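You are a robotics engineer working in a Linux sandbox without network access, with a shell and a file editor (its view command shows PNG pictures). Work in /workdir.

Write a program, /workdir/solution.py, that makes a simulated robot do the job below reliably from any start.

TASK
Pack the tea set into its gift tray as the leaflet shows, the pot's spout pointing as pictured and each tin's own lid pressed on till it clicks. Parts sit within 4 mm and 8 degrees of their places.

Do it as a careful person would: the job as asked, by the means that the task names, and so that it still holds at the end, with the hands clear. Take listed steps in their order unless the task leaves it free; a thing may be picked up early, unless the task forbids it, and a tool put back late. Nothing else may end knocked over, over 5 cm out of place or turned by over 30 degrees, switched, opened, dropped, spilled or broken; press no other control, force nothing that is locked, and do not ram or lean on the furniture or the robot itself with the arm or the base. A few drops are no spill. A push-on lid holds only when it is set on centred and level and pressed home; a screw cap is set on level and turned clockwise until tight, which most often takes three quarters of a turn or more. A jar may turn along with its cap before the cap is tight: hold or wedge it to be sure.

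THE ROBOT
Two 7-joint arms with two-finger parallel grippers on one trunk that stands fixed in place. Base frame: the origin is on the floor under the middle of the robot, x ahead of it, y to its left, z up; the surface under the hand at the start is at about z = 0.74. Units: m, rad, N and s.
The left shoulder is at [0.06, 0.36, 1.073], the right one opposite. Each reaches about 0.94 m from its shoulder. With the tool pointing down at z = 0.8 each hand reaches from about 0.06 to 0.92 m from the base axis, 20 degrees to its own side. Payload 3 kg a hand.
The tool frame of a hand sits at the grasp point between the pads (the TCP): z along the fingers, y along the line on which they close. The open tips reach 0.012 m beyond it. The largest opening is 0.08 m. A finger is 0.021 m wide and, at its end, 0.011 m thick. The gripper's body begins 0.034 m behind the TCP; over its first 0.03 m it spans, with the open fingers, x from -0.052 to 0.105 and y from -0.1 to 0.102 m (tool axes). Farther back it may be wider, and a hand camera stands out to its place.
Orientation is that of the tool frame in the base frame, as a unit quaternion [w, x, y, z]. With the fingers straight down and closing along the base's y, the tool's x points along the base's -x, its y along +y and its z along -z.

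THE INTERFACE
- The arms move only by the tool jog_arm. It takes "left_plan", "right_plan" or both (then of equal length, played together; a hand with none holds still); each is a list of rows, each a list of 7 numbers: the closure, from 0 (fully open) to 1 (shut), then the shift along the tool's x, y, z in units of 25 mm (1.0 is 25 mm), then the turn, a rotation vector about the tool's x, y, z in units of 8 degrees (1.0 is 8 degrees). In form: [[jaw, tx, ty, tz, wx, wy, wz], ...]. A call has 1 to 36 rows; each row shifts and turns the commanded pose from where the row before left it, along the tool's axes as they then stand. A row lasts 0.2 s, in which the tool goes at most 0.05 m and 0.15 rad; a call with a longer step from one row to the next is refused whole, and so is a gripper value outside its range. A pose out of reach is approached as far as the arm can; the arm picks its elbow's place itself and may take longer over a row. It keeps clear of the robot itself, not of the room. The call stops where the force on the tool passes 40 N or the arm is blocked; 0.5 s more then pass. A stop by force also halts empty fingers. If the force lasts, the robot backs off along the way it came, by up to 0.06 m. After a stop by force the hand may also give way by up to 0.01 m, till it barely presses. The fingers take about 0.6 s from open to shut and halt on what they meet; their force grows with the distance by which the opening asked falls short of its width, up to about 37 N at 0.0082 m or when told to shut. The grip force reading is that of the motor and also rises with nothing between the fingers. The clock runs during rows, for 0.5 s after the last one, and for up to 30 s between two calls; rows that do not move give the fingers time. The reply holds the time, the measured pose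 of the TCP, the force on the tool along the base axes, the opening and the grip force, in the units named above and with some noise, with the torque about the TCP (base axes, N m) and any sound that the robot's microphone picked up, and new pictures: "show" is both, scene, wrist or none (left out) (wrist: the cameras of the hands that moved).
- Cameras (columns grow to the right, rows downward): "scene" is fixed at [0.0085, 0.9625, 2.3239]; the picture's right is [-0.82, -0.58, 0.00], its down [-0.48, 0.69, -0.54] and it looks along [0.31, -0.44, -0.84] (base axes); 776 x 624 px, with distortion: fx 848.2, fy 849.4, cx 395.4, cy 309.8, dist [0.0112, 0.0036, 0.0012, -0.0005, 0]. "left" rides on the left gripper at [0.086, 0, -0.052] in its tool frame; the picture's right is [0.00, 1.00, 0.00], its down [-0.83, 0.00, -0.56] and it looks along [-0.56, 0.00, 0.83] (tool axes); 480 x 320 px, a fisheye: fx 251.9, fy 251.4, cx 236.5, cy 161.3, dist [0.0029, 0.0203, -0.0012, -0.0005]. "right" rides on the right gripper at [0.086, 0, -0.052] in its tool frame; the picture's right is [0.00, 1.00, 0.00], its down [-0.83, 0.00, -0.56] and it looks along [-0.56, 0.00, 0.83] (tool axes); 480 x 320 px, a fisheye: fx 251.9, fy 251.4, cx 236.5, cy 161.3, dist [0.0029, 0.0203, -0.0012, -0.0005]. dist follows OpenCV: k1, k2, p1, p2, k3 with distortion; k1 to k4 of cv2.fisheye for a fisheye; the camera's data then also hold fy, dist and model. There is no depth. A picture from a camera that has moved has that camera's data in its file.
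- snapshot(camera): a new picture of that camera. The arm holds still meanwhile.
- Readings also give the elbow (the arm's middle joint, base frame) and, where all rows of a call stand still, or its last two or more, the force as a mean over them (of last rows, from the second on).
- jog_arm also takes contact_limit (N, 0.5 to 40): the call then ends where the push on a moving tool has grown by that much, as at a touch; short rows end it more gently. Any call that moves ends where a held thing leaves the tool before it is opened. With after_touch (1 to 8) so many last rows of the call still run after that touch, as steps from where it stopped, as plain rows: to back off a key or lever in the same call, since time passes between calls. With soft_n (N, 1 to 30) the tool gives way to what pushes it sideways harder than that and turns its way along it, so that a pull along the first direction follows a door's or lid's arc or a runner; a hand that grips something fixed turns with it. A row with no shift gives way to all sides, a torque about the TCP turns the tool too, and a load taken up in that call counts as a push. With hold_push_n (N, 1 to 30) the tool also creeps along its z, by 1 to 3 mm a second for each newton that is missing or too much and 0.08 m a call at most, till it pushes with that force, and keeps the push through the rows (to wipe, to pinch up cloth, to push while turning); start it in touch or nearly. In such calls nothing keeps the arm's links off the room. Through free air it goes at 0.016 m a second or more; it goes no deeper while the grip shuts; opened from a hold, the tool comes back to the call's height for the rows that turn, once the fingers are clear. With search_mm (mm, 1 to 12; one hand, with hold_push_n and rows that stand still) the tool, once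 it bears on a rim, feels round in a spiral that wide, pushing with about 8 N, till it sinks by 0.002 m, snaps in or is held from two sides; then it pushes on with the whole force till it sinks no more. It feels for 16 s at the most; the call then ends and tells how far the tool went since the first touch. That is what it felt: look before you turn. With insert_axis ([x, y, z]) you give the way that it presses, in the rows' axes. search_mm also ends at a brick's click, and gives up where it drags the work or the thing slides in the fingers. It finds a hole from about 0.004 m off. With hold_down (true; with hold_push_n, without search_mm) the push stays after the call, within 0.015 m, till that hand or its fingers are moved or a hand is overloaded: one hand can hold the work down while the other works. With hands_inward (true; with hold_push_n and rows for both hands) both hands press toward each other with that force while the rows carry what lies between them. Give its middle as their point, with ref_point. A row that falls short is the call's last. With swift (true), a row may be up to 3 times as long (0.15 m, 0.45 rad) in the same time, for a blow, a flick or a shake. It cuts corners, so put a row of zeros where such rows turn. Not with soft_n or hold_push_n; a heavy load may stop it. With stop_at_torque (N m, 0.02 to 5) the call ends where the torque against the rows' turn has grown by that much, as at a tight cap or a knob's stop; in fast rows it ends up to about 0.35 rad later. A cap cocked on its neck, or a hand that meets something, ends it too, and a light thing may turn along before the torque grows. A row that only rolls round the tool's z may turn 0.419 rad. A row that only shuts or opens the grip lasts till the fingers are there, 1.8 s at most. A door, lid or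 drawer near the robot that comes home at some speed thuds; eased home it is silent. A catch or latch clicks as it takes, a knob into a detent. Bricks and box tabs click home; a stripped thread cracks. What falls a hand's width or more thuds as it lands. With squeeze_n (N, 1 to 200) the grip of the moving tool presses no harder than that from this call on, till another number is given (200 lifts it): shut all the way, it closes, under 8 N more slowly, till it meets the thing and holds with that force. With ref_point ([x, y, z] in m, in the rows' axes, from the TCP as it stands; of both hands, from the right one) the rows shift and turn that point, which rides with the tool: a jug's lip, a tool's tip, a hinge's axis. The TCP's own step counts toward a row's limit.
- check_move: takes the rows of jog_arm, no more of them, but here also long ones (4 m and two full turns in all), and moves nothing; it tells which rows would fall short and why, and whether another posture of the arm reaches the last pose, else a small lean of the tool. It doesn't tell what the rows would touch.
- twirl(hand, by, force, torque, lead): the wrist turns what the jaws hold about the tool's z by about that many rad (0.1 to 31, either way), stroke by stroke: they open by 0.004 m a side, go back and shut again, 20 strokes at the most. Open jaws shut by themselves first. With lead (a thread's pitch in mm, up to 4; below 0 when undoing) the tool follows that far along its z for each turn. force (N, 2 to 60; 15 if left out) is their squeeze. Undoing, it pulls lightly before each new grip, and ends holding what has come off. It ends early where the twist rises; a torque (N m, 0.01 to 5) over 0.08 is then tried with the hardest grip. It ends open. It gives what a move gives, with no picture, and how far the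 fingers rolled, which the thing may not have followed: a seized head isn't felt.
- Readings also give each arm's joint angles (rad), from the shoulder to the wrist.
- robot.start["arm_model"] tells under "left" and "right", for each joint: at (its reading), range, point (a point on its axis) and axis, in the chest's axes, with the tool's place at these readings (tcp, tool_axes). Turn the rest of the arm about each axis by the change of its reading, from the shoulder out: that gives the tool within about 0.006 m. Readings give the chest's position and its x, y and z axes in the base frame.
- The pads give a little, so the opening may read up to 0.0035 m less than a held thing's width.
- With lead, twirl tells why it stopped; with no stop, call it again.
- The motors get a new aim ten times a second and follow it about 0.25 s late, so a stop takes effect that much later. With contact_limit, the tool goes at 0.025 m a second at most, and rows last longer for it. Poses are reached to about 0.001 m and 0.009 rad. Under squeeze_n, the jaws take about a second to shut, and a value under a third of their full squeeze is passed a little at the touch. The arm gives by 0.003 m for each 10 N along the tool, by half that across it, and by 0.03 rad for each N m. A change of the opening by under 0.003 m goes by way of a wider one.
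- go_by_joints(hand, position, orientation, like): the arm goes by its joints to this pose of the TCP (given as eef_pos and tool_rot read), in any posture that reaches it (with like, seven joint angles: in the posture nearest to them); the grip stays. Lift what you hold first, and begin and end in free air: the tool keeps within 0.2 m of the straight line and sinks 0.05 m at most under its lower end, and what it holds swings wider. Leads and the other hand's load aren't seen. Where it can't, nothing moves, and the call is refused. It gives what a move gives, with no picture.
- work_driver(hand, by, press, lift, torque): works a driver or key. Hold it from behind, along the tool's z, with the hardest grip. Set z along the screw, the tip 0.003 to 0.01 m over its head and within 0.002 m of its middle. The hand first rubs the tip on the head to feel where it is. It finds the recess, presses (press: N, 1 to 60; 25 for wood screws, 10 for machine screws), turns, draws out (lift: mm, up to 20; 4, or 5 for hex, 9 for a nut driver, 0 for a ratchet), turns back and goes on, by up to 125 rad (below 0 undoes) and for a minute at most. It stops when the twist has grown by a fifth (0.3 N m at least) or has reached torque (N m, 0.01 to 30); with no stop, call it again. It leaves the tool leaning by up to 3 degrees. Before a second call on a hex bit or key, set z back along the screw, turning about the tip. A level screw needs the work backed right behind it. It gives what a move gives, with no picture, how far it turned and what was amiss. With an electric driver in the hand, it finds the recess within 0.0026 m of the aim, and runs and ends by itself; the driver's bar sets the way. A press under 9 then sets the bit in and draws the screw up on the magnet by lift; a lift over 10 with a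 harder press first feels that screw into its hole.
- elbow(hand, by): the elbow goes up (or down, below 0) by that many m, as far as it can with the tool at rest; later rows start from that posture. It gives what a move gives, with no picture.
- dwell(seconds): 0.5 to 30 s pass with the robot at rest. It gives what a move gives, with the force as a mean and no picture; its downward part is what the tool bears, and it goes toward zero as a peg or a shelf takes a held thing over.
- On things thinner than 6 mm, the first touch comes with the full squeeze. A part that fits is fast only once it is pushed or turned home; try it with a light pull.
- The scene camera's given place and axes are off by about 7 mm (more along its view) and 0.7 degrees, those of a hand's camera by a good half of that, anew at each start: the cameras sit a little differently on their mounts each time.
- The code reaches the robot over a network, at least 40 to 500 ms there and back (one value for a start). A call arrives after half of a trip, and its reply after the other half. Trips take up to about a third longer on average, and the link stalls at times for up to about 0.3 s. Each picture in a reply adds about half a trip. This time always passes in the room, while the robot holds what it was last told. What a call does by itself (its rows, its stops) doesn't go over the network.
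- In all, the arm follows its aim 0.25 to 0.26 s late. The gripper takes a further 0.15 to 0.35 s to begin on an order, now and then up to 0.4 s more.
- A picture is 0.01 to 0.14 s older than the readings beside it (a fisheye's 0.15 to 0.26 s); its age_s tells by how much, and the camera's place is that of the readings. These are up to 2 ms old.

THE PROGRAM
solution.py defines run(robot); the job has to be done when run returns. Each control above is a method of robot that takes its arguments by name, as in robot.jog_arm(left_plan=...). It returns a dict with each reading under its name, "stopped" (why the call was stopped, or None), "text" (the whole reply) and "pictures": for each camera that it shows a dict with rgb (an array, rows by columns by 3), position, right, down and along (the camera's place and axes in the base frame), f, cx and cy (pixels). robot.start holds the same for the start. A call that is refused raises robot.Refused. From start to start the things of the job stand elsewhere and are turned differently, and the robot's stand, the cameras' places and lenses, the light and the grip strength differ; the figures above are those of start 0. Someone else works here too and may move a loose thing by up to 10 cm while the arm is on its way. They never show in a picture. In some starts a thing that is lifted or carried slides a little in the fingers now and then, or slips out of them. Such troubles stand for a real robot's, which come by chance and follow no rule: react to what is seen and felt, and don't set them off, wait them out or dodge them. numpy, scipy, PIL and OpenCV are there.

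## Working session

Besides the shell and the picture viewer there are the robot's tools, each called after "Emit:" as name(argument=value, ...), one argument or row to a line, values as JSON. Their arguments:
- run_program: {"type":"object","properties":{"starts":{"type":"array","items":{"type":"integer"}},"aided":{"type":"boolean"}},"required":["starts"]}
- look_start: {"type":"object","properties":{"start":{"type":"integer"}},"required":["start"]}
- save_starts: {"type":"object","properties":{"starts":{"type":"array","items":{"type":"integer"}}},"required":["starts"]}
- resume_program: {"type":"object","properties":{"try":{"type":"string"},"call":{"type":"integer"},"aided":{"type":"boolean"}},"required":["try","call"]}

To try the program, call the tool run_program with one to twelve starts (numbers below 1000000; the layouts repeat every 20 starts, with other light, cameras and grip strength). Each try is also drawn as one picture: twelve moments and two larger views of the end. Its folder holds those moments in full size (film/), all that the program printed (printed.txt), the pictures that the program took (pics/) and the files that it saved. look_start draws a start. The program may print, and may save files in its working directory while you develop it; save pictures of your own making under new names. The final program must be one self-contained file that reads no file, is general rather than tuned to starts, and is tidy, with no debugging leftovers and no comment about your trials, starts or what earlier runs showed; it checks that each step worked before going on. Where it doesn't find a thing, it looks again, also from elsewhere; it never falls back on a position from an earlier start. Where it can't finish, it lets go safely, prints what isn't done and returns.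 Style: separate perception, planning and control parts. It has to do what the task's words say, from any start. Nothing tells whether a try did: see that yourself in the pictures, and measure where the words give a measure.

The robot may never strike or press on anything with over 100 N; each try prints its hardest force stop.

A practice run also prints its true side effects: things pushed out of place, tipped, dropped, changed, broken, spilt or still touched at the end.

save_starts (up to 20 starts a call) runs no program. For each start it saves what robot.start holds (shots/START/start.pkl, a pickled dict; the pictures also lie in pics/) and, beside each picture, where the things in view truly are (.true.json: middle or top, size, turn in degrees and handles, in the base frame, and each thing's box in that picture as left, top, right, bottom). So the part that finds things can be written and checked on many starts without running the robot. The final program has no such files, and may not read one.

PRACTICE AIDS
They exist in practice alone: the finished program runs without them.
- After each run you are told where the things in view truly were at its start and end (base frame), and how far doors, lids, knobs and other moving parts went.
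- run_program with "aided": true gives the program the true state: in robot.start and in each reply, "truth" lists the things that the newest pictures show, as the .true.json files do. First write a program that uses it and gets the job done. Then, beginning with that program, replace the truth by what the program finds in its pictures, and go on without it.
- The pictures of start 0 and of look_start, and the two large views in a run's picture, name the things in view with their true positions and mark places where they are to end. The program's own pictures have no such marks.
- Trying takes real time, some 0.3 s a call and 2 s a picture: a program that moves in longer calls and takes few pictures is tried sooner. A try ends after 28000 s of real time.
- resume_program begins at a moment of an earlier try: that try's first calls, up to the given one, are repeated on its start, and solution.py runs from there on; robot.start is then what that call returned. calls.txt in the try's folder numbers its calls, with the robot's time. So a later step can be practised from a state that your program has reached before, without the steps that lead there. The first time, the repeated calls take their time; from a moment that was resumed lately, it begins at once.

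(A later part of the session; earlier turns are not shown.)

```bash
cd /workdir; cat src/50_kin* src/52_room* src/55_moves*
```

```text
# ======================================================================================
# Planning: reach
# ======================================================================================

DOWN = np.diag([-1.0, 1.0, -1.0])  # fingers down, closing along y, the camera on the robot's side


def attitude(heading, pitch=0.0):
    """The tool's axes at that heading; a positive pitch raises the camera's side of the hand."""
    return turn("z", heading) @ turn("y", pitch) @ DOWN


def lean_of(pose):
    """The rotation vector by which the tool leans from straight down."""
    return Rotation.from_matrix(swing(-UP, pose[:3, 2])).as_rotvec()


def wrist_of(poses):
    return poses[..., :3, 3] - 0.21 * poses[..., :3, 2]


class Kinematics:
    """The arm's joints, for judging its reach."""

    STRETCHED = 0.47  # the elbow's angle when the arm is straight
    KEEP_OFF = 0.31  # the least distance of the wrist from the column under either shoulder

    def __init__(self, start, hand):
        model = start["arm_model"][hand]
        chest = pose_of(np.array(start["chest axes"], float).T, start["chest position"])
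        self.side = 1 if hand == "left" else -1
        self.zero = np.array(model["at"])
        self.limits = np.array(model["range"]).T
        self.points = apply(chest, np.array(model["point"]))
        self.axes = unit(np.array(model["axis"]) @ chest[:3, :3].T)
        self.tool = chest @ pose_of(Rotation.from_matrix(np.array(model["tool_axes"]).T).as_matrix(), model["tcp"])
        self.shoulder, self.other_shoulder = self.points[0], self.points[0] * (1, -1, 1)
        self.rest = pose_of(attitude(30 * self.side), self.shoulder + (0.26, 0.34 * self.side, 0.03))

    def bearing(self, points):
        return heading_of(points - self.shoulder)

    def roll(self, poses):
        """The hand's heading apart from its lean, unwound to lie within the travel of the last joint."""
        middle = self.bearing(poses[..., :3, 3]) - 45 * self.side
        heading = np.degrees(np.arctan2(-poses[..., 1, 0] - poses[..., 0, 1], poses[..., 1, 1] - poses[..., 0, 0]))
        return middle + wrapped(heading - middle)

    def glide(self, start, goal, fine=False):
        """Poses from start to goal, straight but for skirting the shoulders, rolling the way the last joint allows."""
        lean0, lean1, roll0, roll1 = lean_of(start), lean_of(goal), self.roll(start), self.roll(goal)
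        degrees = max(abs(roll1 - roll0), np.degrees(np.linalg.norm(lean1 - lean0)))
        distance = np.linalg.norm((goal - start)[:3, 3])
        count = 1 + int(degrees / 8 + distance / 0.015 if fine else max(degrees / 36, distance / 0.18))
        poses = np.array([pose_of(Rotation.from_rotvec(lean0 + t * (lean1 - lean0)).as_matrix()
                                  @ attitude(roll0 + t * (roll1 - roll0)), start[:3, 3] + t * (goal - start)[:3, 3])
                          for t in np.arange(1, count + 1) / count])
        for shoulder in (self.shoulder, self.other_shoulder):
            away = (wrist_of(poses[:-1]) - shoulder) * (1, 1, 0)
            lacking = self.KEEP_OFF + 0.025 - np.linalg.norm(away, axis=1, keepdims=True)
            poses[:-1, :3, 3] += unit(away) * np.clip(lacking, 0, None) * (distance > 0.1)
        return list(poses)

    def forward(self, joints):
        """For rows of joint angles: the tool's axes and place, and each joint's axis and a point on it."""
        rotation, shift = np.tile(np.eye(3), (len(joints), 1, 1)), np.zeros((len(joints), 3))
        axes, points = [], []
        for axis, point, angle in zip(self.axes, self.points, (joints - self.zero).T[..., None, None]):
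            axes.append(rotation @ axis)
            points.append(rotation @ point + shift)
            cross = np.array([[0, -axis[2], axis[1]], [axis[2], 0, -axis[0]], [-axis[1], axis[0], 0]])
            rotation = rotation @ (np.eye(3) + np.sin(angle) * cross + (1 - np.cos(angle)) * (cross @ cross))
            shift = points[-1] - rotation @ point
        return rotation @ self.tool[:3, :3], rotation @ self.tool[:3, 3] + shift, np.stack(axes, 1), np.stack(points, 1)

    def plain_posture(self, poses):
        """Rough joint angles for poses, with the elbow up and in line with the hand."""
        bearing = np.radians(self.bearing(poses[:, :3, 3]))
        joints = np.tile([0, 0.4, 0, 1.9, 0, 0.85, 0], (len(poses), 1))
        joints[:, 0] = -self.side * bearing
        joints[:, 6] = self.side * (np.radians(self.roll(poses)) - bearing)
        return joints

    def solve(self, poses):
        """For each pose, with the elbow up: the angle (rad) that the tightest joint has left, or -1 out of reach."""
        poses = np.asarray(poses)
        joints = self.plain_posture(poses)
        ease = np.array([1, 1, 0.4, 1, 1, 1, 1])
        left = np.arange(len(poses))
        for _ in range(25):
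            rotations, places, axes, points = self.forward(joints[left])
            spin = np.cross(rotations, poses[left, :3, :3], axis=1).sum(-1) / 2
            miss = np.c_[poses[left, :3, 3] - places, 0.3 * spin]
            columns = np.dstack([np.cross(axes, places[:, None] - points), 0.3 * axes]) * ease[:, None]
            gram = columns.transpose(0, 2, 1) @ columns + 2e-4 * np.eye(6)
            step = (columns @ np.linalg.solve(gram, miss[..., None]))[..., 0] * ease
            joints[left] += step / np.maximum(1, abs(step).max(1, keepdims=True) / 0.35)
            joints[:, 3] = np.maximum(joints[:, 3], self.STRETCHED)
            left = left[np.linalg.norm(miss, axis=1) > 2 * MM]
            if not len(left):
                break
        spare = np.minimum(joints - self.limits[0], self.limits[1] - joints)
        spare[:, 3] = np.minimum(spare[:, 3], joints[:, 3] - self.STRETCHED)
        spare[:, 5] = np.minimum(spare[:, 5], joints[:, 5])
        spare[left] = -1.0
        room = np.linalg.norm((wrist_of(poses) - self.other_shoulder)[:, :2], axis=1) - self.KEEP_OFF
        return np.minimum(spare.min(1), 3 * room)

    def reaches(self, point):
        """Whether the hand gets to a point with its fingers down."""
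        return self.solve([pose_of(attitude(self.bearing(point)), point)])[0] > 0.1


# ======================================================================================
# Planning: room for the hand
# ======================================================================================

def skin(boxes, spacing):
    """Points all over the surfaces of boxes."""
    points = []
    for low, high in boxes:
        axes = [np.linspace(a, b, 1 + int(np.ceil((b - a) / spacing))) for a, b in zip(low, high)]
        grid = np.stack(np.meshgrid(*axes), -1).reshape(-1, 3)
        points.append(grid[(np.isclose(grid, low) | np.isclose(grid, high)).any(1)])
    return np.concatenate(points).astype(np.float32)


PALM_SKIN = np.r_[skin(PALM_BOXES[[0, 3, 4]], 12 * MM), skin(PALM_BOXES[1:3], 18 * MM)]
FINGER_SKIN = skin(finger_boxes(0), 5.5 * MM)
FINGER_SIDES = np.repeat([1, -1], len(FINGER_SKIN) // 2)[:, None] * np.float32([0, 0.5, 0])


def hand_points(tools, openings):
    """Points on the fingers and on the rest of the hand, for each of a number of tool poses."""
    tools = np.asarray(tools, np.float32)
    fingers = FINGER_SKIN + np.float32(openings).reshape(-1, 1, 1) * FINGER_SIDES
    return [points @ tools[:, :3, :3].transpose(0, 2, 1) + tools[:, None, :3, 3] for points in (fingers, PALM_SKIN)]


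class Terrain:
    """The heights of the ground and of all that stands on it, widened by each of a few margins."""

    MARGINS = (2, 4, 6, 10, 20)  # mm

    def __init__(self, scene, solids):
        self.plan = scene.plan
        heights = (scene.ground(self.plan.xy) + scene.clutter()).astype(np.float32)
        for solid in solids:
            points = apply(solid.pose, solid.shape.points)
            np.maximum.at(heights, self.plan.index(points), points[:, 2])
        self.heights = {}
        for margin in self.MARGINS:
            size = 1 + 2 * round(margin * MM / self.plan.cell)
            self.heights[margin] = cv2.dilate(heights, cv2.getStructuringElement(cv2.MORPH_ELLIPSE, (size, size)))

    def headroom(self, points, margin):
        """The least height of each set of points over whatever lies within the margin of them."""
        return (points[..., 2] - self.heights[margin][self.plan.index(points)]).min(-1)

    def room(self, tools, openings):
        """For each tool pose, the widest margin (mm) that the fingers keep to their sides; 0 if the hand touches."""
        room = np.zeros(len(tools))
        for first in range(0, len(tools), 500):
            batch = slice(first, first + 500)
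            fingers, palm = hand_points(tools[batch], openings[batch])
            clear = self.headroom(palm, 6) > 3 * MM
            for margin in self.MARGINS[:-1]:
                clear &= self.headroom(fingers, margin) > MM
                room[batch][clear] = margin
        return room

    def rise(self, tools, opening, load=None, margin=20, clearance=12 * MM):
        """How far each tool pose must rise for the hand, and the points that it holds, to pass over everything."""
        points = hand_points(tools, opening)
        if load is not None:
            points.append(np.array([apply(tool, load) for tool in tools]))
        return clearance - np.min([self.headroom(group, margin) for group in points], axis=0)

    def route(self, body, start, goal, opening, load=None):
        """The legs of a way from start to goal: straight up, across above everything, and straight down."""
        way = np.array([start, *body.glide(start, goal, fine=True)])
        cruise = (way[:, 2, 3] + self.rise(way, opening, load)).max()
        first, last = (shifted(pose, UP * max(cruise - pose[2, 3], 0)) for pose in (start, goal))
        return [first], body.glide(first, last), [goal]


# ======================================================================================
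# Planning: moves
# ======================================================================================

MOST_LEAN, MOST_ROLL = 62, 13  # degrees from straight down, and of the closing line from level
FINGER_GAP = 3 * MM  # the least by which each open finger stands off a part


@dataclass
class Move:
    """One hand takes a part and sets it down at the target pose."""
    part: Part
    hand: str
    held: np.ndarray  # the part's pose in the tool frame
    width: float
    gaps: tuple  # how far each finger stands off, when taking and when leaving
    target: np.ndarray
    final: bool  # whether the target is the part's place in the tray


def slant_costs(tools):
    """A cost that grows as the hand leans and as its closing line leaves the level; infinite past the bounds."""
    lean = np.degrees(np.arccos(np.clip(-tools[..., 2, 2], -1, 1)))
    roll = np.degrees(np.arcsin(np.clip(abs(tools[..., 2, 1]), 0, 1)))
    return np.where((lean < MOST_LEAN) & (roll < MOST_ROLL), lean / 12 + roll / 3, np.inf)


def room_costs(room):
    return np.where(room > 0, np.interp(room, (2, 4, 6, 10), (3, 1.2, 0.5, 0)), np.inf)


def reach_costs(body, tools):
    """A cost that grows as a joint nears its limit, at the poses or on the way down to them."""
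    spare = body.solve(np.r_[tools, pose_of(position=0.06 * UP) @ tools]).reshape(2, -1).min(0)
    return np.where(spare > 0.04, np.interp(spare, (0.04, 0.15, 0.4), (4, 1.5, 0)), np.inf)


def repeat_costs(tools, failed):
    """A cost for each likeness to a tool pose that has failed."""
    return sum(1.5 * np.exp(-((tools - pose)[:, :3] ** 2 @ (3, 3, 3, 1000)).sum(1)) for pose in failed)


def grasp_attitudes(shape, pose):
    """Tool axes, in the shape's frame, that close across its axis, and those that close along it."""
    tilted = tilt_of(pose) > 3
    level = heading_of(np.cross(UP, pose[2, :3])) % 10 if tilted else 0
    headings = (0, 180) if shape.long else np.arange(0, 360, 10) + level
    pitches = np.arange(-180, 180, 5) if tilted else (0, -10, 10, -20, 20, -30, 30, 45)
    across = Rotation.from_euler("ZY", list(itertools.product(headings, pitches)), degrees=True).as_matrix() @ DOWN
    ends = list(itertools.product(headings, (-90, 90)))
    along = Rotation.from_euler("ZX", ends, degrees=True).as_matrix() @ DOWN
    return [rotations[np.isfinite(slant_costs(pose[:3, :3] @ rotations))] for rotations in (across, along)]


def grasps_of(shape, pose):
    """The grasps that suit a shape at that pose: tool poses in the shape's frame, their widths and their costs."""
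    across, along = grasp_attitudes(shape, pose)
    kinds = [(across, *grip) for grip in shape.grips] + [(along, shape.height / 2, 5 * MM)] * shape.is_tin
    tools, widths, costs = [], [], []
    for rank, (rotations, height, depth) in enumerate(kinds):
        x, y, z = np.moveaxis((shape.cloud - height * UP).astype(np.float32) @ rotations.astype(np.float32), -1, 0)
        swept = (abs(x) < 11.5 * MM) & (z < 12.5 * MM - depth)
        bearing = swept & (abs(x) < 6 * MM) & (abs(z) < 4 * MM)
        near, far = (y * swept).max(1), (-y * swept).max(1)
        good = ((np.maximum(near, far) < (abs(y) * bearing).max(1) + 1.5 * MM) & (abs(near - far) < 1.5 * MM)
                & (z.min(1) + depth > -31 * MM) & (near + far < OPENING - 4 * FINGER_GAP))
        tools += [pose_of(rotation, height * UP - depth * rotation[:, 2]) for rotation in rotations[good]]
        widths.append((near + far)[good])
        costs.append(rank + abs(rotations[good, 2, 0]))
    return np.reshape(tools, (-1, 4, 4)), np.concatenate(widths), np.concatenate(costs)


def distinct(poses):
    """The indices of the different poses, and for each pose its number among those."""
    keys = poses[:, :3].round(4).reshape(-1, 12) @ np.sqrt(np.arange(2, 14))
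    return np.unique(keys.round(9), return_index=True, return_inverse=True)[1:]


class Planner:
    """Chooses the next move: straight into the tray if it can, else by way of a free spot on the board."""

    def __init__(self, scene, bodies):
        self.scene, self.bodies = scene, bodies
        self.hand = None  # the one that is out over the table
        self.carried = None  # the move whose part is in that hand
        self.failed = {hand: [] for hand in bodies}  # tool poses of moves that came to nothing

    def takes(self, part, terrain):
        """The grasps for which there is room where the part lies, with their widths, costs and margins."""
        if self.carried:
            return [np.array([value]) for value in (inverse(self.carried.held), self.carried.width, 0, 2)]
        grasps, widths, costs = grasps_of(part.shape, part.pose)
        sag = (part.cloud[:, 2] - self.scene.ground(part.cloud)).min()
        sag = 0 if self.scene.on_tray(part) else np.clip(sag, -3 * MM, 3 * MM)
        tools = shifted(part.pose, -sag * UP) @ grasps
        room = terrain.room(tools, widths + 2 * FINGER_GAP)
        costs = costs + slant_costs(tools) + room_costs(room)
        return [values[room > 0] for values in (grasps, widths, costs, room)]

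    def best_move(self, part, targets, penalties, final):
        """The cheapest pairing of a grasp and a target for which there is room and reach at both ends."""
        terrain = Terrain(self.scene, self.scene.known(but=[part]))
        grasps, widths, costs, rooms = self.takes(part, terrain)
        if not len(grasps) or not len(targets):
            return None
        taking, leaving = part.pose @ grasps, targets[:, None] @ grasps
        turning = 1 - (leaving[..., :3, 0] * taking[:, :3, 0]).sum(-1)
        pairs = penalties[:, None] + costs + slant_costs(leaving) + 0.2 * turning
        order = np.argsort(pairs, axis=None)[:min(np.isfinite(pairs).sum(), 30000)]
        for first in range(0, len(order), 3000):
            target, grasp = np.unravel_index(order[first:first + 3000], pairs.shape)
            index, back = distinct(leaving[target, grasp])
            room = terrain.room(leaving[target, grasp][index], widths[grasp][index] + 2 * FINGER_GAP)[back]
            total = pairs[target, grasp] + room_costs(room)
            fitting = np.argsort(total)[:(room > 0).sum()]
            for group in np.split(fitting, [300]):
                hand, best = self.best_reach(taking[grasp[group]], leaving[target[group], grasp[group]], total[group])
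                if hand:
                    k = group[best]
                    gaps = [FINGER_GAP + (margin - 2) * MM / 2 for margin in (rooms[grasp[k]], room[k])]
                    held, width = inverse(grasps[grasp[k]]), widths[grasp[k]]
                    return Move(part, hand, held, width, gaps, targets[target[k]], final)
        return None

    def best_reach(self, taking, leaving, costs):
        """The hand and the index of the pair of tool poses that cost least with reach counted in, or Nones."""
        best, least = (None, None), np.inf
        if len(costs):
            tools = np.r_[taking, leaving]
            index, back = distinct(tools)
            for hand in [self.hand] if self.carried else HANDS:
                extra = reach_costs(self.bodies[hand], tools[index]) + repeat_costs(tools[index], self.failed[hand])
                total = costs + extra[back].reshape(2, -1).sum(0) + 0.8 * (hand != self.hand)
                if total.min() < least:
                    best, least = (hand, total.argmin()), total.min()
        return best

    def into_tray(self, part):
        goal = self.scene.goal(part)
        if any(overlapping(Solid(part.shape, goal), other) for other in self.scene.known(but=[part, part.base])):
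            return None
        targets = np.array([spun(goal, angle) for angle in range(0, 360, part.shape.period or 10)])
        return self.best_move(part, targets, np.zeros(len(targets)), final=True)

    def free_spots(self, part, shun):
        """Places on the board that have room, and that a hand which can pack the part reaches; with their costs."""
        scene, plan = self.scene, self.scene.plan
        heights = Terrain(scene, scene.known(but=[part])).heights[2]
        level = abs(heights - scene.board_top) < MM
        inset, clear = (cv2.distanceTransform(mask.astype(np.uint8), cv2.DIST_L2, 3) * plan.cell
                        for mask in (level, heights < scene.board_top + MM))
        goal = scene.goal(part)[:3, 3]
        costs = 50 * np.clip(0.08 - clear, 0, None) + 3 * np.linalg.norm(plan.xy - goal[:2], axis=-1)
        costs[inset < np.hypot(*part.shape.cloud[:, :2].T).max() + 12 * MM] = np.inf
        for point in shun:
            costs += 60 * np.clip(0.12 - np.linalg.norm(plan.xy - point[:2], axis=-1), 0, None)
        packers = [body for body in self.bodies.values() if body.reaches(goal + 0.03 * UP)]
        spots = []
        while len(spots) < 20 and np.isfinite(costs.min()):
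            cost, spot = costs.min(), np.r_[plan.xy.reshape(-1, 2)[costs.argmin()], scene.board_top]
            costs[np.linalg.norm(plan.xy - spot[:2], axis=-1) < 0.035] = np.inf
            if any(body.reaches(spot + 0.03 * UP) for body in packers):
                spots.append((spot, cost))
        return spots

    def onto_board(self, part, shun=()):
        """A move that leaves a part at a free spot, upright or at least more nearly so."""
        tilt, up = tilt_of(part.pose), part.pose[2, :3]
        axis = unit(np.cross(UP, up)) if tilt > 1 else np.array([1.0, 0.0, 0.0])
        leans = [(0, 0)] + [(lean, lean / 5) for lean in (12, 24, 60, 90, 105) if lean < tilt - 35]
        leans += [(tilt, 30)] * int(tilt > 45)
        wanted = heading_of(self.scene.goal(part)[:3, 0])
        targets, penalties = [], []
        for spot, cost in self.free_spots(part, shun):
            for (lean, penalty), angle in itertools.product(leans, range(-180, 180, 20)):
                rotation = turn("z", wanted + angle) @ turn(axis, -lean)
                lowest = ((part.shape.cloud - part.shape.centre) @ rotation[2]).min()
                targets.append(placed(part.shape, rotation, spot - lowest * UP))
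                penalties.append(cost + penalty + abs(wrapped(angle, part.shape.period or 1)) / 90)
        return self.best_move(part, np.array(targets), np.array(penalties), final=False)

    def hemmed_in_by(self, part):
        """A part beside the tray that could no longer be taken once this one is packed, if there is one."""
        packed = [other for other in self.scene.known(but=[part]) if not self.scene.astray(other)]
        coming = Solid(part.shape, self.scene.goal(part))
        near = self.scene.around(coming.middle, [part, *packed], 0.16)
        if near:
            before, after = Terrain(self.scene, packed), Terrain(self.scene, [*packed, coming])
            for other in near:
                if not len(self.takes(other, after)[0]) and len(self.takes(other, before)[0]):
                    return other
        return None

    def next_move(self, part):
        """The move that brings a part nearer to being packed, which may be to clear another out of its way."""
        goal = self.scene.goal(part)[:3, 3]
        later = self.hemmed_in_by(part)
        move = later and self.onto_board(later, shun=[goal, later.middle]) or self.into_tray(part)
        neighbours = [other for point in (goal, part.middle) for other in self.scene.around(point, but=[part])
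                      if self.scene.astray(other)]
        neighbours.sort(key=lambda other: min(np.linalg.norm(other.middle - point) for point in (goal, part.middle)))
        if move is None and not any(self.scene.on_tray(other) for other in neighbours):
            move = self.onto_board(part, shun=[part.middle] if tilt_of(part.pose) < 10 else [])
        for other in neighbours:
            move = move or self.onto_board(other, shun=[goal, part.middle])
        return move
```

```bash
cd /workdir; cat src/70_arm* src/80_scout*
```

```text
# ======================================================================================
# Control: the arms
# ======================================================================================

class Setback(Exception):
    """A step that did not go as planned; the job goes on from a fresh look."""


class Slipped(Setback):
    pass


class Bumped(Setback):
    pass


class OutOfReach(Setback):
    pass


class TrayMoved(Setback):
    pass


class Arm:
    """Moves one hand along poses and keeps its latest readings."""

    SHIFT_UNIT, TURN_UNIT, MOST_ROWS = 0.025, np.radians(8), 36
    FAST, LADEN, CAREFUL, GUARDED, SLOW, CREEP = 0.045, 0.03, 0.012, 0.005, 0.003, 0.0012  # metres per row

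    def __init__(self, robot, hand):
        self.robot, self.hand = robot, hand
        self.readings = dict(robot.start)
        self.heard = ""
        self.jaw = 0.0
        self.body = Kinematics(robot.start, hand)
        self.camera = Camera(inverse(self.pose) @ given_pose(robot.start["pictures"][hand]))

    def reading(self, name):
        return self.readings[f"{self.hand}_{name}"]

    def _call(self, control, **arguments):
        try:
            reply = control(**arguments)
        except self.robot.Refused as refusal:
            raise OutOfReach(str(refusal)) from refusal
        self.readings.update(reply)
        self.heard += str(reply.get("heard", ""))
        return reply

    @property
    def pose(self):
        w, x, y, z = self.reading("tool_rot")
        return pose_of(Rotation.from_quat([x, y, z, w]).as_matrix(), self.reading("eef_pos"))

    @property
    def width(self):
        return self.reading("grip_width")

    def _rows(self, path, stride, start=None, swivel=0.13):
        rows, here = [], self.pose if start is None else start
        for goal in path:
            rotation, shift = here[:3, :3], goal[:3, 3] - here[:3, 3]
            spin = Rotation.from_matrix(rotation.T @ goal[:3, :3]).as_rotvec()
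            count = int(np.ceil(max(np.linalg.norm(shift) / stride, np.linalg.norm(spin) / swivel) - 1e-6))
            for _ in range(count):
                rows.append([self.jaw, *rotation.T @ shift / count / self.SHIFT_UNIT, *spin / count / self.TURN_UNIT])
                rotation = rotation @ Rotation.from_rotvec(spin / count).as_matrix()
            here = goal
        return [[float(value) for value in row] for row in rows]

    def _still(self, count):
        return [[float(self.jaw), 0.0, 0.0, 0.0, 0.0, 0.0, 0.0]] * count

    def _play(self, rows, **options):
        """Runs the rows. Returns whether they ended at a touch, and raises a Setback on any other stop."""
        for first in range(0, len(rows), self.MOST_ROWS):
            plan = {f"{self.hand}_plan": rows[first:first + self.MOST_ROWS]}
            reason = self._call(self.robot.jog_arm, **plan, **options)["stopped"]
            if reason is None:
                continue
            if "as much as was asked" in reason:
                return True
            raise (Slipped if "left the tool" in reason else Bumped)(reason.split(";")[0])
        return False

    def can_follow(self, path):
        rows = self._rows(path, stride=1.0, swivel=1.0) + self._still(1)
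        try:
            text = self.robot.check_move(**{f"{self.hand}_plan": rows})["text"]
        except self.robot.Refused:
            return False
        return "fall short" not in text

    def follow(self, *legs, settle=2):
        """Moves along legs, each a list of poses with its stride, pausing between them so as to cut no corner."""
        rows, here = [], self.pose
        for path, stride in legs:
            leg, here = self._rows(path, stride, here), path[-1]
            rows += self._still(1 if rows and leg else 0) + leg
        self._play(rows + self._still(settle))
        miss = inverse(here) @ self.pose
        if np.linalg.norm(miss[:3, 3]) > 0.012 or Rotation.from_matrix(miss[:3, :3]).magnitude() > 0.08:
            raise OutOfReach(f"the {self.hand} hand fell short of its aim")

    def settle(self, rows=1):
        self._play(self._still(rows))

    def adjust(self, goal, tolerance=0.8 * MM):
        """Brings the hand to a pose close by, taking up the play of its joints."""
        for _ in range(3):
            miss = inverse(goal) @ self.pose
            if np.linalg.norm(miss[:3, 3]) < tolerance and Rotation.from_matrix(miss[:3, :3]).magnitude() < 0.015:
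                return
            self.follow(([goal], self.CAREFUL), settle=1)

    def feel(self, goal, stride=CREEP, force=3.0):
        """Moves slowly towards a pose; tells whether it touched something on the way."""
        return self._play(self._rows([goal], stride), contact_limit=force)

    def open_to(self, width, wait=False):
        self.jaw = float(np.clip(1 - width / OPENING, 0, 1))
        if wait:
            self._play(self._still(3))

    def grip(self, force):
        self.jaw = 1.0
        self._play(self._still(3), squeeze_n=force)

    def push(self, force):
        """Presses along the fingers with that force."""
        self._play(self._still(10), hold_push_n=force)

    def rise(self, by, stride=CAREFUL):
        self.follow(([shifted(self.pose, by * UP)], stride))

    def elbow_sway(self):
        """How far the elbow stands beside the upright plane through the shoulder and the wrist."""
        wrist = apply(self.pose, np.array([0, 0, -0.21])) - self.body.shoulder
        return abs(unit(np.cross(UP, wrist)) @ (self.reading("elbow") - self.body.shoulder))

    def raise_elbow(self):
        self._call(self.robot.elbow, hand=self.hand, by=0.3)

    def twisted(self):
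        """Whether the upper arm has turned over, as it may when it passes through the upright."""
        return abs(self.reading("joint angles")[2]) > 1.3

    def untwist(self):
        """Goes by the joints to the resting pose, in the plain posture."""
        rest = self.body.rest
        x, y, z, w = Rotation.from_matrix(rest[:3, :3]).as_quat().tolist()
        self._call(self.robot.go_by_joints, hand=self.hand, position=rest[:3, 3].tolist(), orientation=[w, x, y, z],
                   like=self.body.plain_posture(rest[None])[0].tolist())

    def look(self):
        reply = self._call(self.robot.snapshot, camera=self.hand)
        return View(reply["pictures"][self.hand], self.camera, self.width)


def poses_of(legs):
    return [pose for path, _ in legs for pose in path]


class Rig:
    """Both arms: one works over the table while the other waits at the side."""

    def __init__(self, robot):
        self.arms = {hand: Arm(robot, hand) for hand in HANDS}
        self.out = set(HANDS)
        self.arm = self.arms["left"]
        self.scene = None

    def use(self, hand):
        for other in self.out - {hand}:
            self.park(other)
        self.arm, self.out = self.arms[hand], {hand}
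        return self.arm

    def park(self, hand, move=None):
        """Takes a hand to its resting pose at the side, and the arm to its plain posture."""
        arm = self.arm = self.arms[hand]
        try:
            arm.follow(*self.route(arm.body.rest, move), settle=0)
        except OutOfReach:
            if arm.pose[2, 3] < arm.body.rest[2, 3] - 0.08:
                raise
            arm.untwist()
        if arm.twisted():
            arm.untwist()

    def terrain(self, but=()):
        return Terrain(self.scene, self.scene.known(but))

    def route(self, goal, move=None, start=None):
        """The legs of a free way to a pose, for the empty hand or for one that carries out a move."""
        arm = self.arm
        start = arm.pose if start is None else start
        if self.scene is None:
            return [(arm.body.glide(start, goal), arm.FAST)]
        load = apply(move.held, move.part.shape.cloud[:300]) if move else None
        up, across, down = self.terrain([move.part] if move else []).route(arm.body, start, goal, arm.width, load)
        return [(up, arm.CAREFUL), (across, arm.LADEN if move else arm.FAST), (down, arm.CAREFUL)]

    def way_to(self, goal, move=None, onward=()):
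        """A route that the arm is known to be able to follow, and to follow on from through some further poses."""
        arm = self.arm
        if arm.elbow_sway() > 0.1:
            arm.raise_elbow()
        for last_try in (not arm.twisted(), True):
            legs = self.route(goal, move)
            if arm.can_follow([*poses_of(legs), *onward]):
                return legs
            if last_try:
                raise OutOfReach(f"the {arm.hand} hand has no way to {goal[:3, 3].round(2)}")
            self.park(arm.hand, move)

    def approach(self, goal, move=None, onward=()):
        """Travels to a pose close above things, feeling its way on the last stretch down."""
        self.arm.follow(*self.way_to(goal, move, onward)[:-1], settle=0)
        if self.arm.pose[2, 3] > goal[2, 3] + 3 * MM and self.arm.feel(goal, self.arm.GUARDED, force=5):
            raise Bumped("the hand met something on its way down")
        self.arm.settle()

    def look_at(self, point, distance, heading, pitch):
        """A view of a point, with the hand as much higher or as much more aslant as it needs; None if out of reach."""
        arm, mount = self.arm, self.arm.camera.mount
        rotation = attitude(heading, pitch)
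        pose = pose_of(rotation, point - rotation @ (mount[:3, 3] + distance * mount[:3, 2]))
        sideways = radial(arm.body.bearing(point) + 90)
        poses = np.array([nudged(pose, np.r_[0, 0, 0, np.radians(lean) * sideways], point)
                          for lean in (0, 10, -10, 20, -20, 30, -30, 40)])
        if self.scene:
            poses[:, 2, 3] += np.maximum(self.terrain().rise(poses, OPENING), 0)
        if arm.jaw < 1:
            arm.open_to(OPENING)
        for pose in poses[arm.body.solve(poses) > 0.08][:2]:
            with suppress(OutOfReach):
                arm.follow(*self.way_to(pose))
                return arm.look()
        return None


# ======================================================================================
# Control: looking around
# ======================================================================================

class Scout:
    """Takes the hand cameras to where they can tell what the scene still lacks."""

    def __init__(self, rig):
        self.rig, self.scene = rig, None

    def survey(self):
        """Finds the tray, calibrates both cameras on it, and finds everything around it."""
        rig = self.rig
        rig.use("left")
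        tray, views = self.find_tray([(0.5, y, TRAY_TOP) for y in (0.25, 0.0, 0.5, -0.25)], range(0, 360, 3))
        centre = tray[:3, 3] + (0.08, -0.04, 0)
        for hand in HANDS:
            rig.use(hand)
            views += self.calibrate(tray)
            views += self.scan(centre, (0.23, 0.55), 0.27, [hand])
        scene = self.scene
        scene.find_board(views)
        scene.find_leaflet(views)
        self.find(views, centre, (0.36, 0.66))
        scene.map_clutter(views)
        self.search_table()
        return scene

    def find_tray(self, lookouts, headings):
        """Looks down at one place after another till the tray shows; returns its pose and the views."""
        views = []
        for point in lookouts:
            views += filter(None, [self.rig.look_at(np.array(point), 0.41, 0, 15)])
            tray = spot_tray(views, headings) if len(views) > 1 else None
            if tray is not None:
                tray, share = fit_tray(views, tray, (10, 6, 4, 3))
                if share > 0.3:
                    return tray, views
        raise Setback("the tray is nowhere to be seen")

    def calibrate(self, tray):
        """Measures how the camera of the hand in use sits on its mount, from views of the tray from all round."""
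        arm = self.rig.arm
        side = arm.body.side
        point = tray[:3, 3] + (0, 0.08 * side, 0)
        views, share = [], 0
        for looks in (((0.18, 0, -5), (0.22, 60, 10), (0.24, -60, 25), (0.2, -125, 5)),
                      ((0.25, -90, 10), (0.2, -30, 0), (0.25, 30, 20))):
            views += filter(None, [self.rig.look_at(point, far, heading * side, pitch) for far, heading, pitch in looks])
            if len(views) > 2:
                tray, share = fit_tray(views, tray, (14, 10, 7, 5, 3, 2, 2, 1.5), calibrate=True)
            if share > 0.7:
                arm.camera.grey = board_grey(views, tray)
                self.scene = self.rig.scene = self.scene or Scene(tray)
                return views
        raise Setback(f"the {arm.hand} camera could not be calibrated")

    def nearer_hand(self, point):
        return "left" if point[1] > self.scene.tray[1, 3] - 0.04 else "right"

    def scan(self, centre, half_size, height, hands=HANDS):
        """Views that cover a region from that height."""
        counts = np.maximum(np.round(2 * np.array(half_size) / (height * np.array([0.9, 0.7]))), (1, 2)).astype(int)
        xs, ys = (centre[i] + half_size[i] * ((2 * np.arange(n) + 1) / n - 1) for i, n in enumerate(counts))
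        points = [np.array([x, y, self.scene.board_top]) for i, x in enumerate(xs) for y in ys[::(-1) ** i]]
        views = []
        for hand in sorted(hands, key=lambda hand: hand not in self.rig.out):
            for point in (point for point in points if self.nearer_hand(point) == hand):
                self.rig.use(hand)
                views += filter(None, [self.rig.look_at(point, height / 0.95, 0, 15)])
        return views

    def close_views(self, point, hand=None):
        """Two close views of a point from different sides."""
        hand = hand or self.nearer_hand(point)
        views = []
        for hand in (hand, *(other for other in HANDS if other != hand)):
            arm = self.rig.use(hand)
            bearing = arm.body.bearing(point)
            first = 1 if arm.body.roll(arm.pose) > bearing else -1
            for side in (first, -first):
                tries = (self.rig.look_at(point, 0.16, bearing + side * heading, 0) for heading in (45, 90, 20))
                views += itertools.islice(filter(None, tries), 1)
            if len(views) > 1:
                break
        return views

    def find(self, views, centre, half_size):
        """Finds the missing parts in a region: plain cases in the given views, the others from close by."""
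        scene = self.scene
        leads = [(scene.fit_upright(shape, place, views), place) for shape, place in scene.leads(views, centre, half_size, 4)]
        scene.assign([fit for fit, _ in leads], scene.SURE)
        doubtful, visited = [], []
        for lead, place in sorted(leads, key=lambda lead: -lead[0].score):
            lacking = sum(part.shape is lead.shape for part in scene.missing())
            rivals = sum(fit.shape is lead.shape and fit.score > max(0.5, 2 * lead.score) for fit in doubtful)
            fresh = all(np.linalg.norm(place - earlier) > 0.03 for earlier in visited)
            if lacking > rivals and fresh and not scene.around(place, radius=0.02):
                visited.append(place)
                close = self.close_views(np.r_[place, scene.ground(place) + 0.015])
                fits = [scene.examine(shape, spot, close) for shape, spot in scene.leads(close, place, 0.04, 1)] if close else []
                scene.assign(fits, scene.SURE)
                doubtful += fits
        scene.assign(doubtful, scene.LIKELY)

    def search_table(self):
        """Goes over the whole table, more closely than before, if a part is missing."""
        centre, half_size = self.scene.tray[:3, 3] + (0.08, -0.04, 0), (0.3, 0.65)
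        if self.scene.missing():
            self.find(self.scan(centre, half_size, 0.21), centre, half_size)

    def look_around(self, place):
        """Checks on everything round about a place, and looks for what has gone: there, and then everywhere."""
        scene = self.scene
        views = self.scan(place, (0.12, 0.12), 0.22)
        if within(scene.tray, TRAY_HALF + 0.03, place) and not scene.track_tray(views):
            self.follow_tray()
        for part in scene.around(place):
            scene.review(part, views, thorough=False)
        self.find(views, place, 0.18)
        scene.map_clutter(views)
        self.search_table()

    def inspect(self, part, hand=None):
        """Measures a part from close by and checks on its neighbours; returns the views."""
        scene, place, known = self.scene, part.middle, len(self.scene.known())
        views = self.close_views(place, hand)
        if not views:
            raise OutOfReach(f"no camera gets near the {part.name}")
        if scene.on_tray(part):
            scene.track_tray(views)
        for other in [part, *scene.around(place, but=[part], radius=0.11)]:
            if not other.packed or other is part:
                scene.review(other, views, thorough=other is part)
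        if len(scene.known()) < known:
            self.look_around(place)
            raise Setback("things have been moved")
        scene.map_clutter(views)
        return views

    def follow_tray(self):
        """Finds the tray again after it was moved."""
        old = self.scene.tray
        lookouts = [old[:3, 3] + (0, y, 0) for y in (0.1, -0.1, 0.3, -0.3)]
        tray, views = self.find_tray(lookouts, heading_of(old[:3, 0]) + np.arange(-90, 90, 3))
        self.scene.move_tray(shifted(tray, (old - tray)[2, 3] * UP))
        self.scene.track_tray(views)

    def check_tray(self):
        """Goes over the tray from close by, to see that all that was packed still sits in its place."""
        scene = self.scene
        for x in (0.12, 0, -0.12):
            views = self.close_views(apply(scene.tray, np.array([x, 0, 0.01])))
            if views and not scene.track_tray(views):
                self.follow_tray()
            for part in scene.known():
                if part.packed and abs(apply(inverse(scene.tray), part.middle)[0] - x) < 0.06:
                    scene.review(part, views, thorough=False)
```

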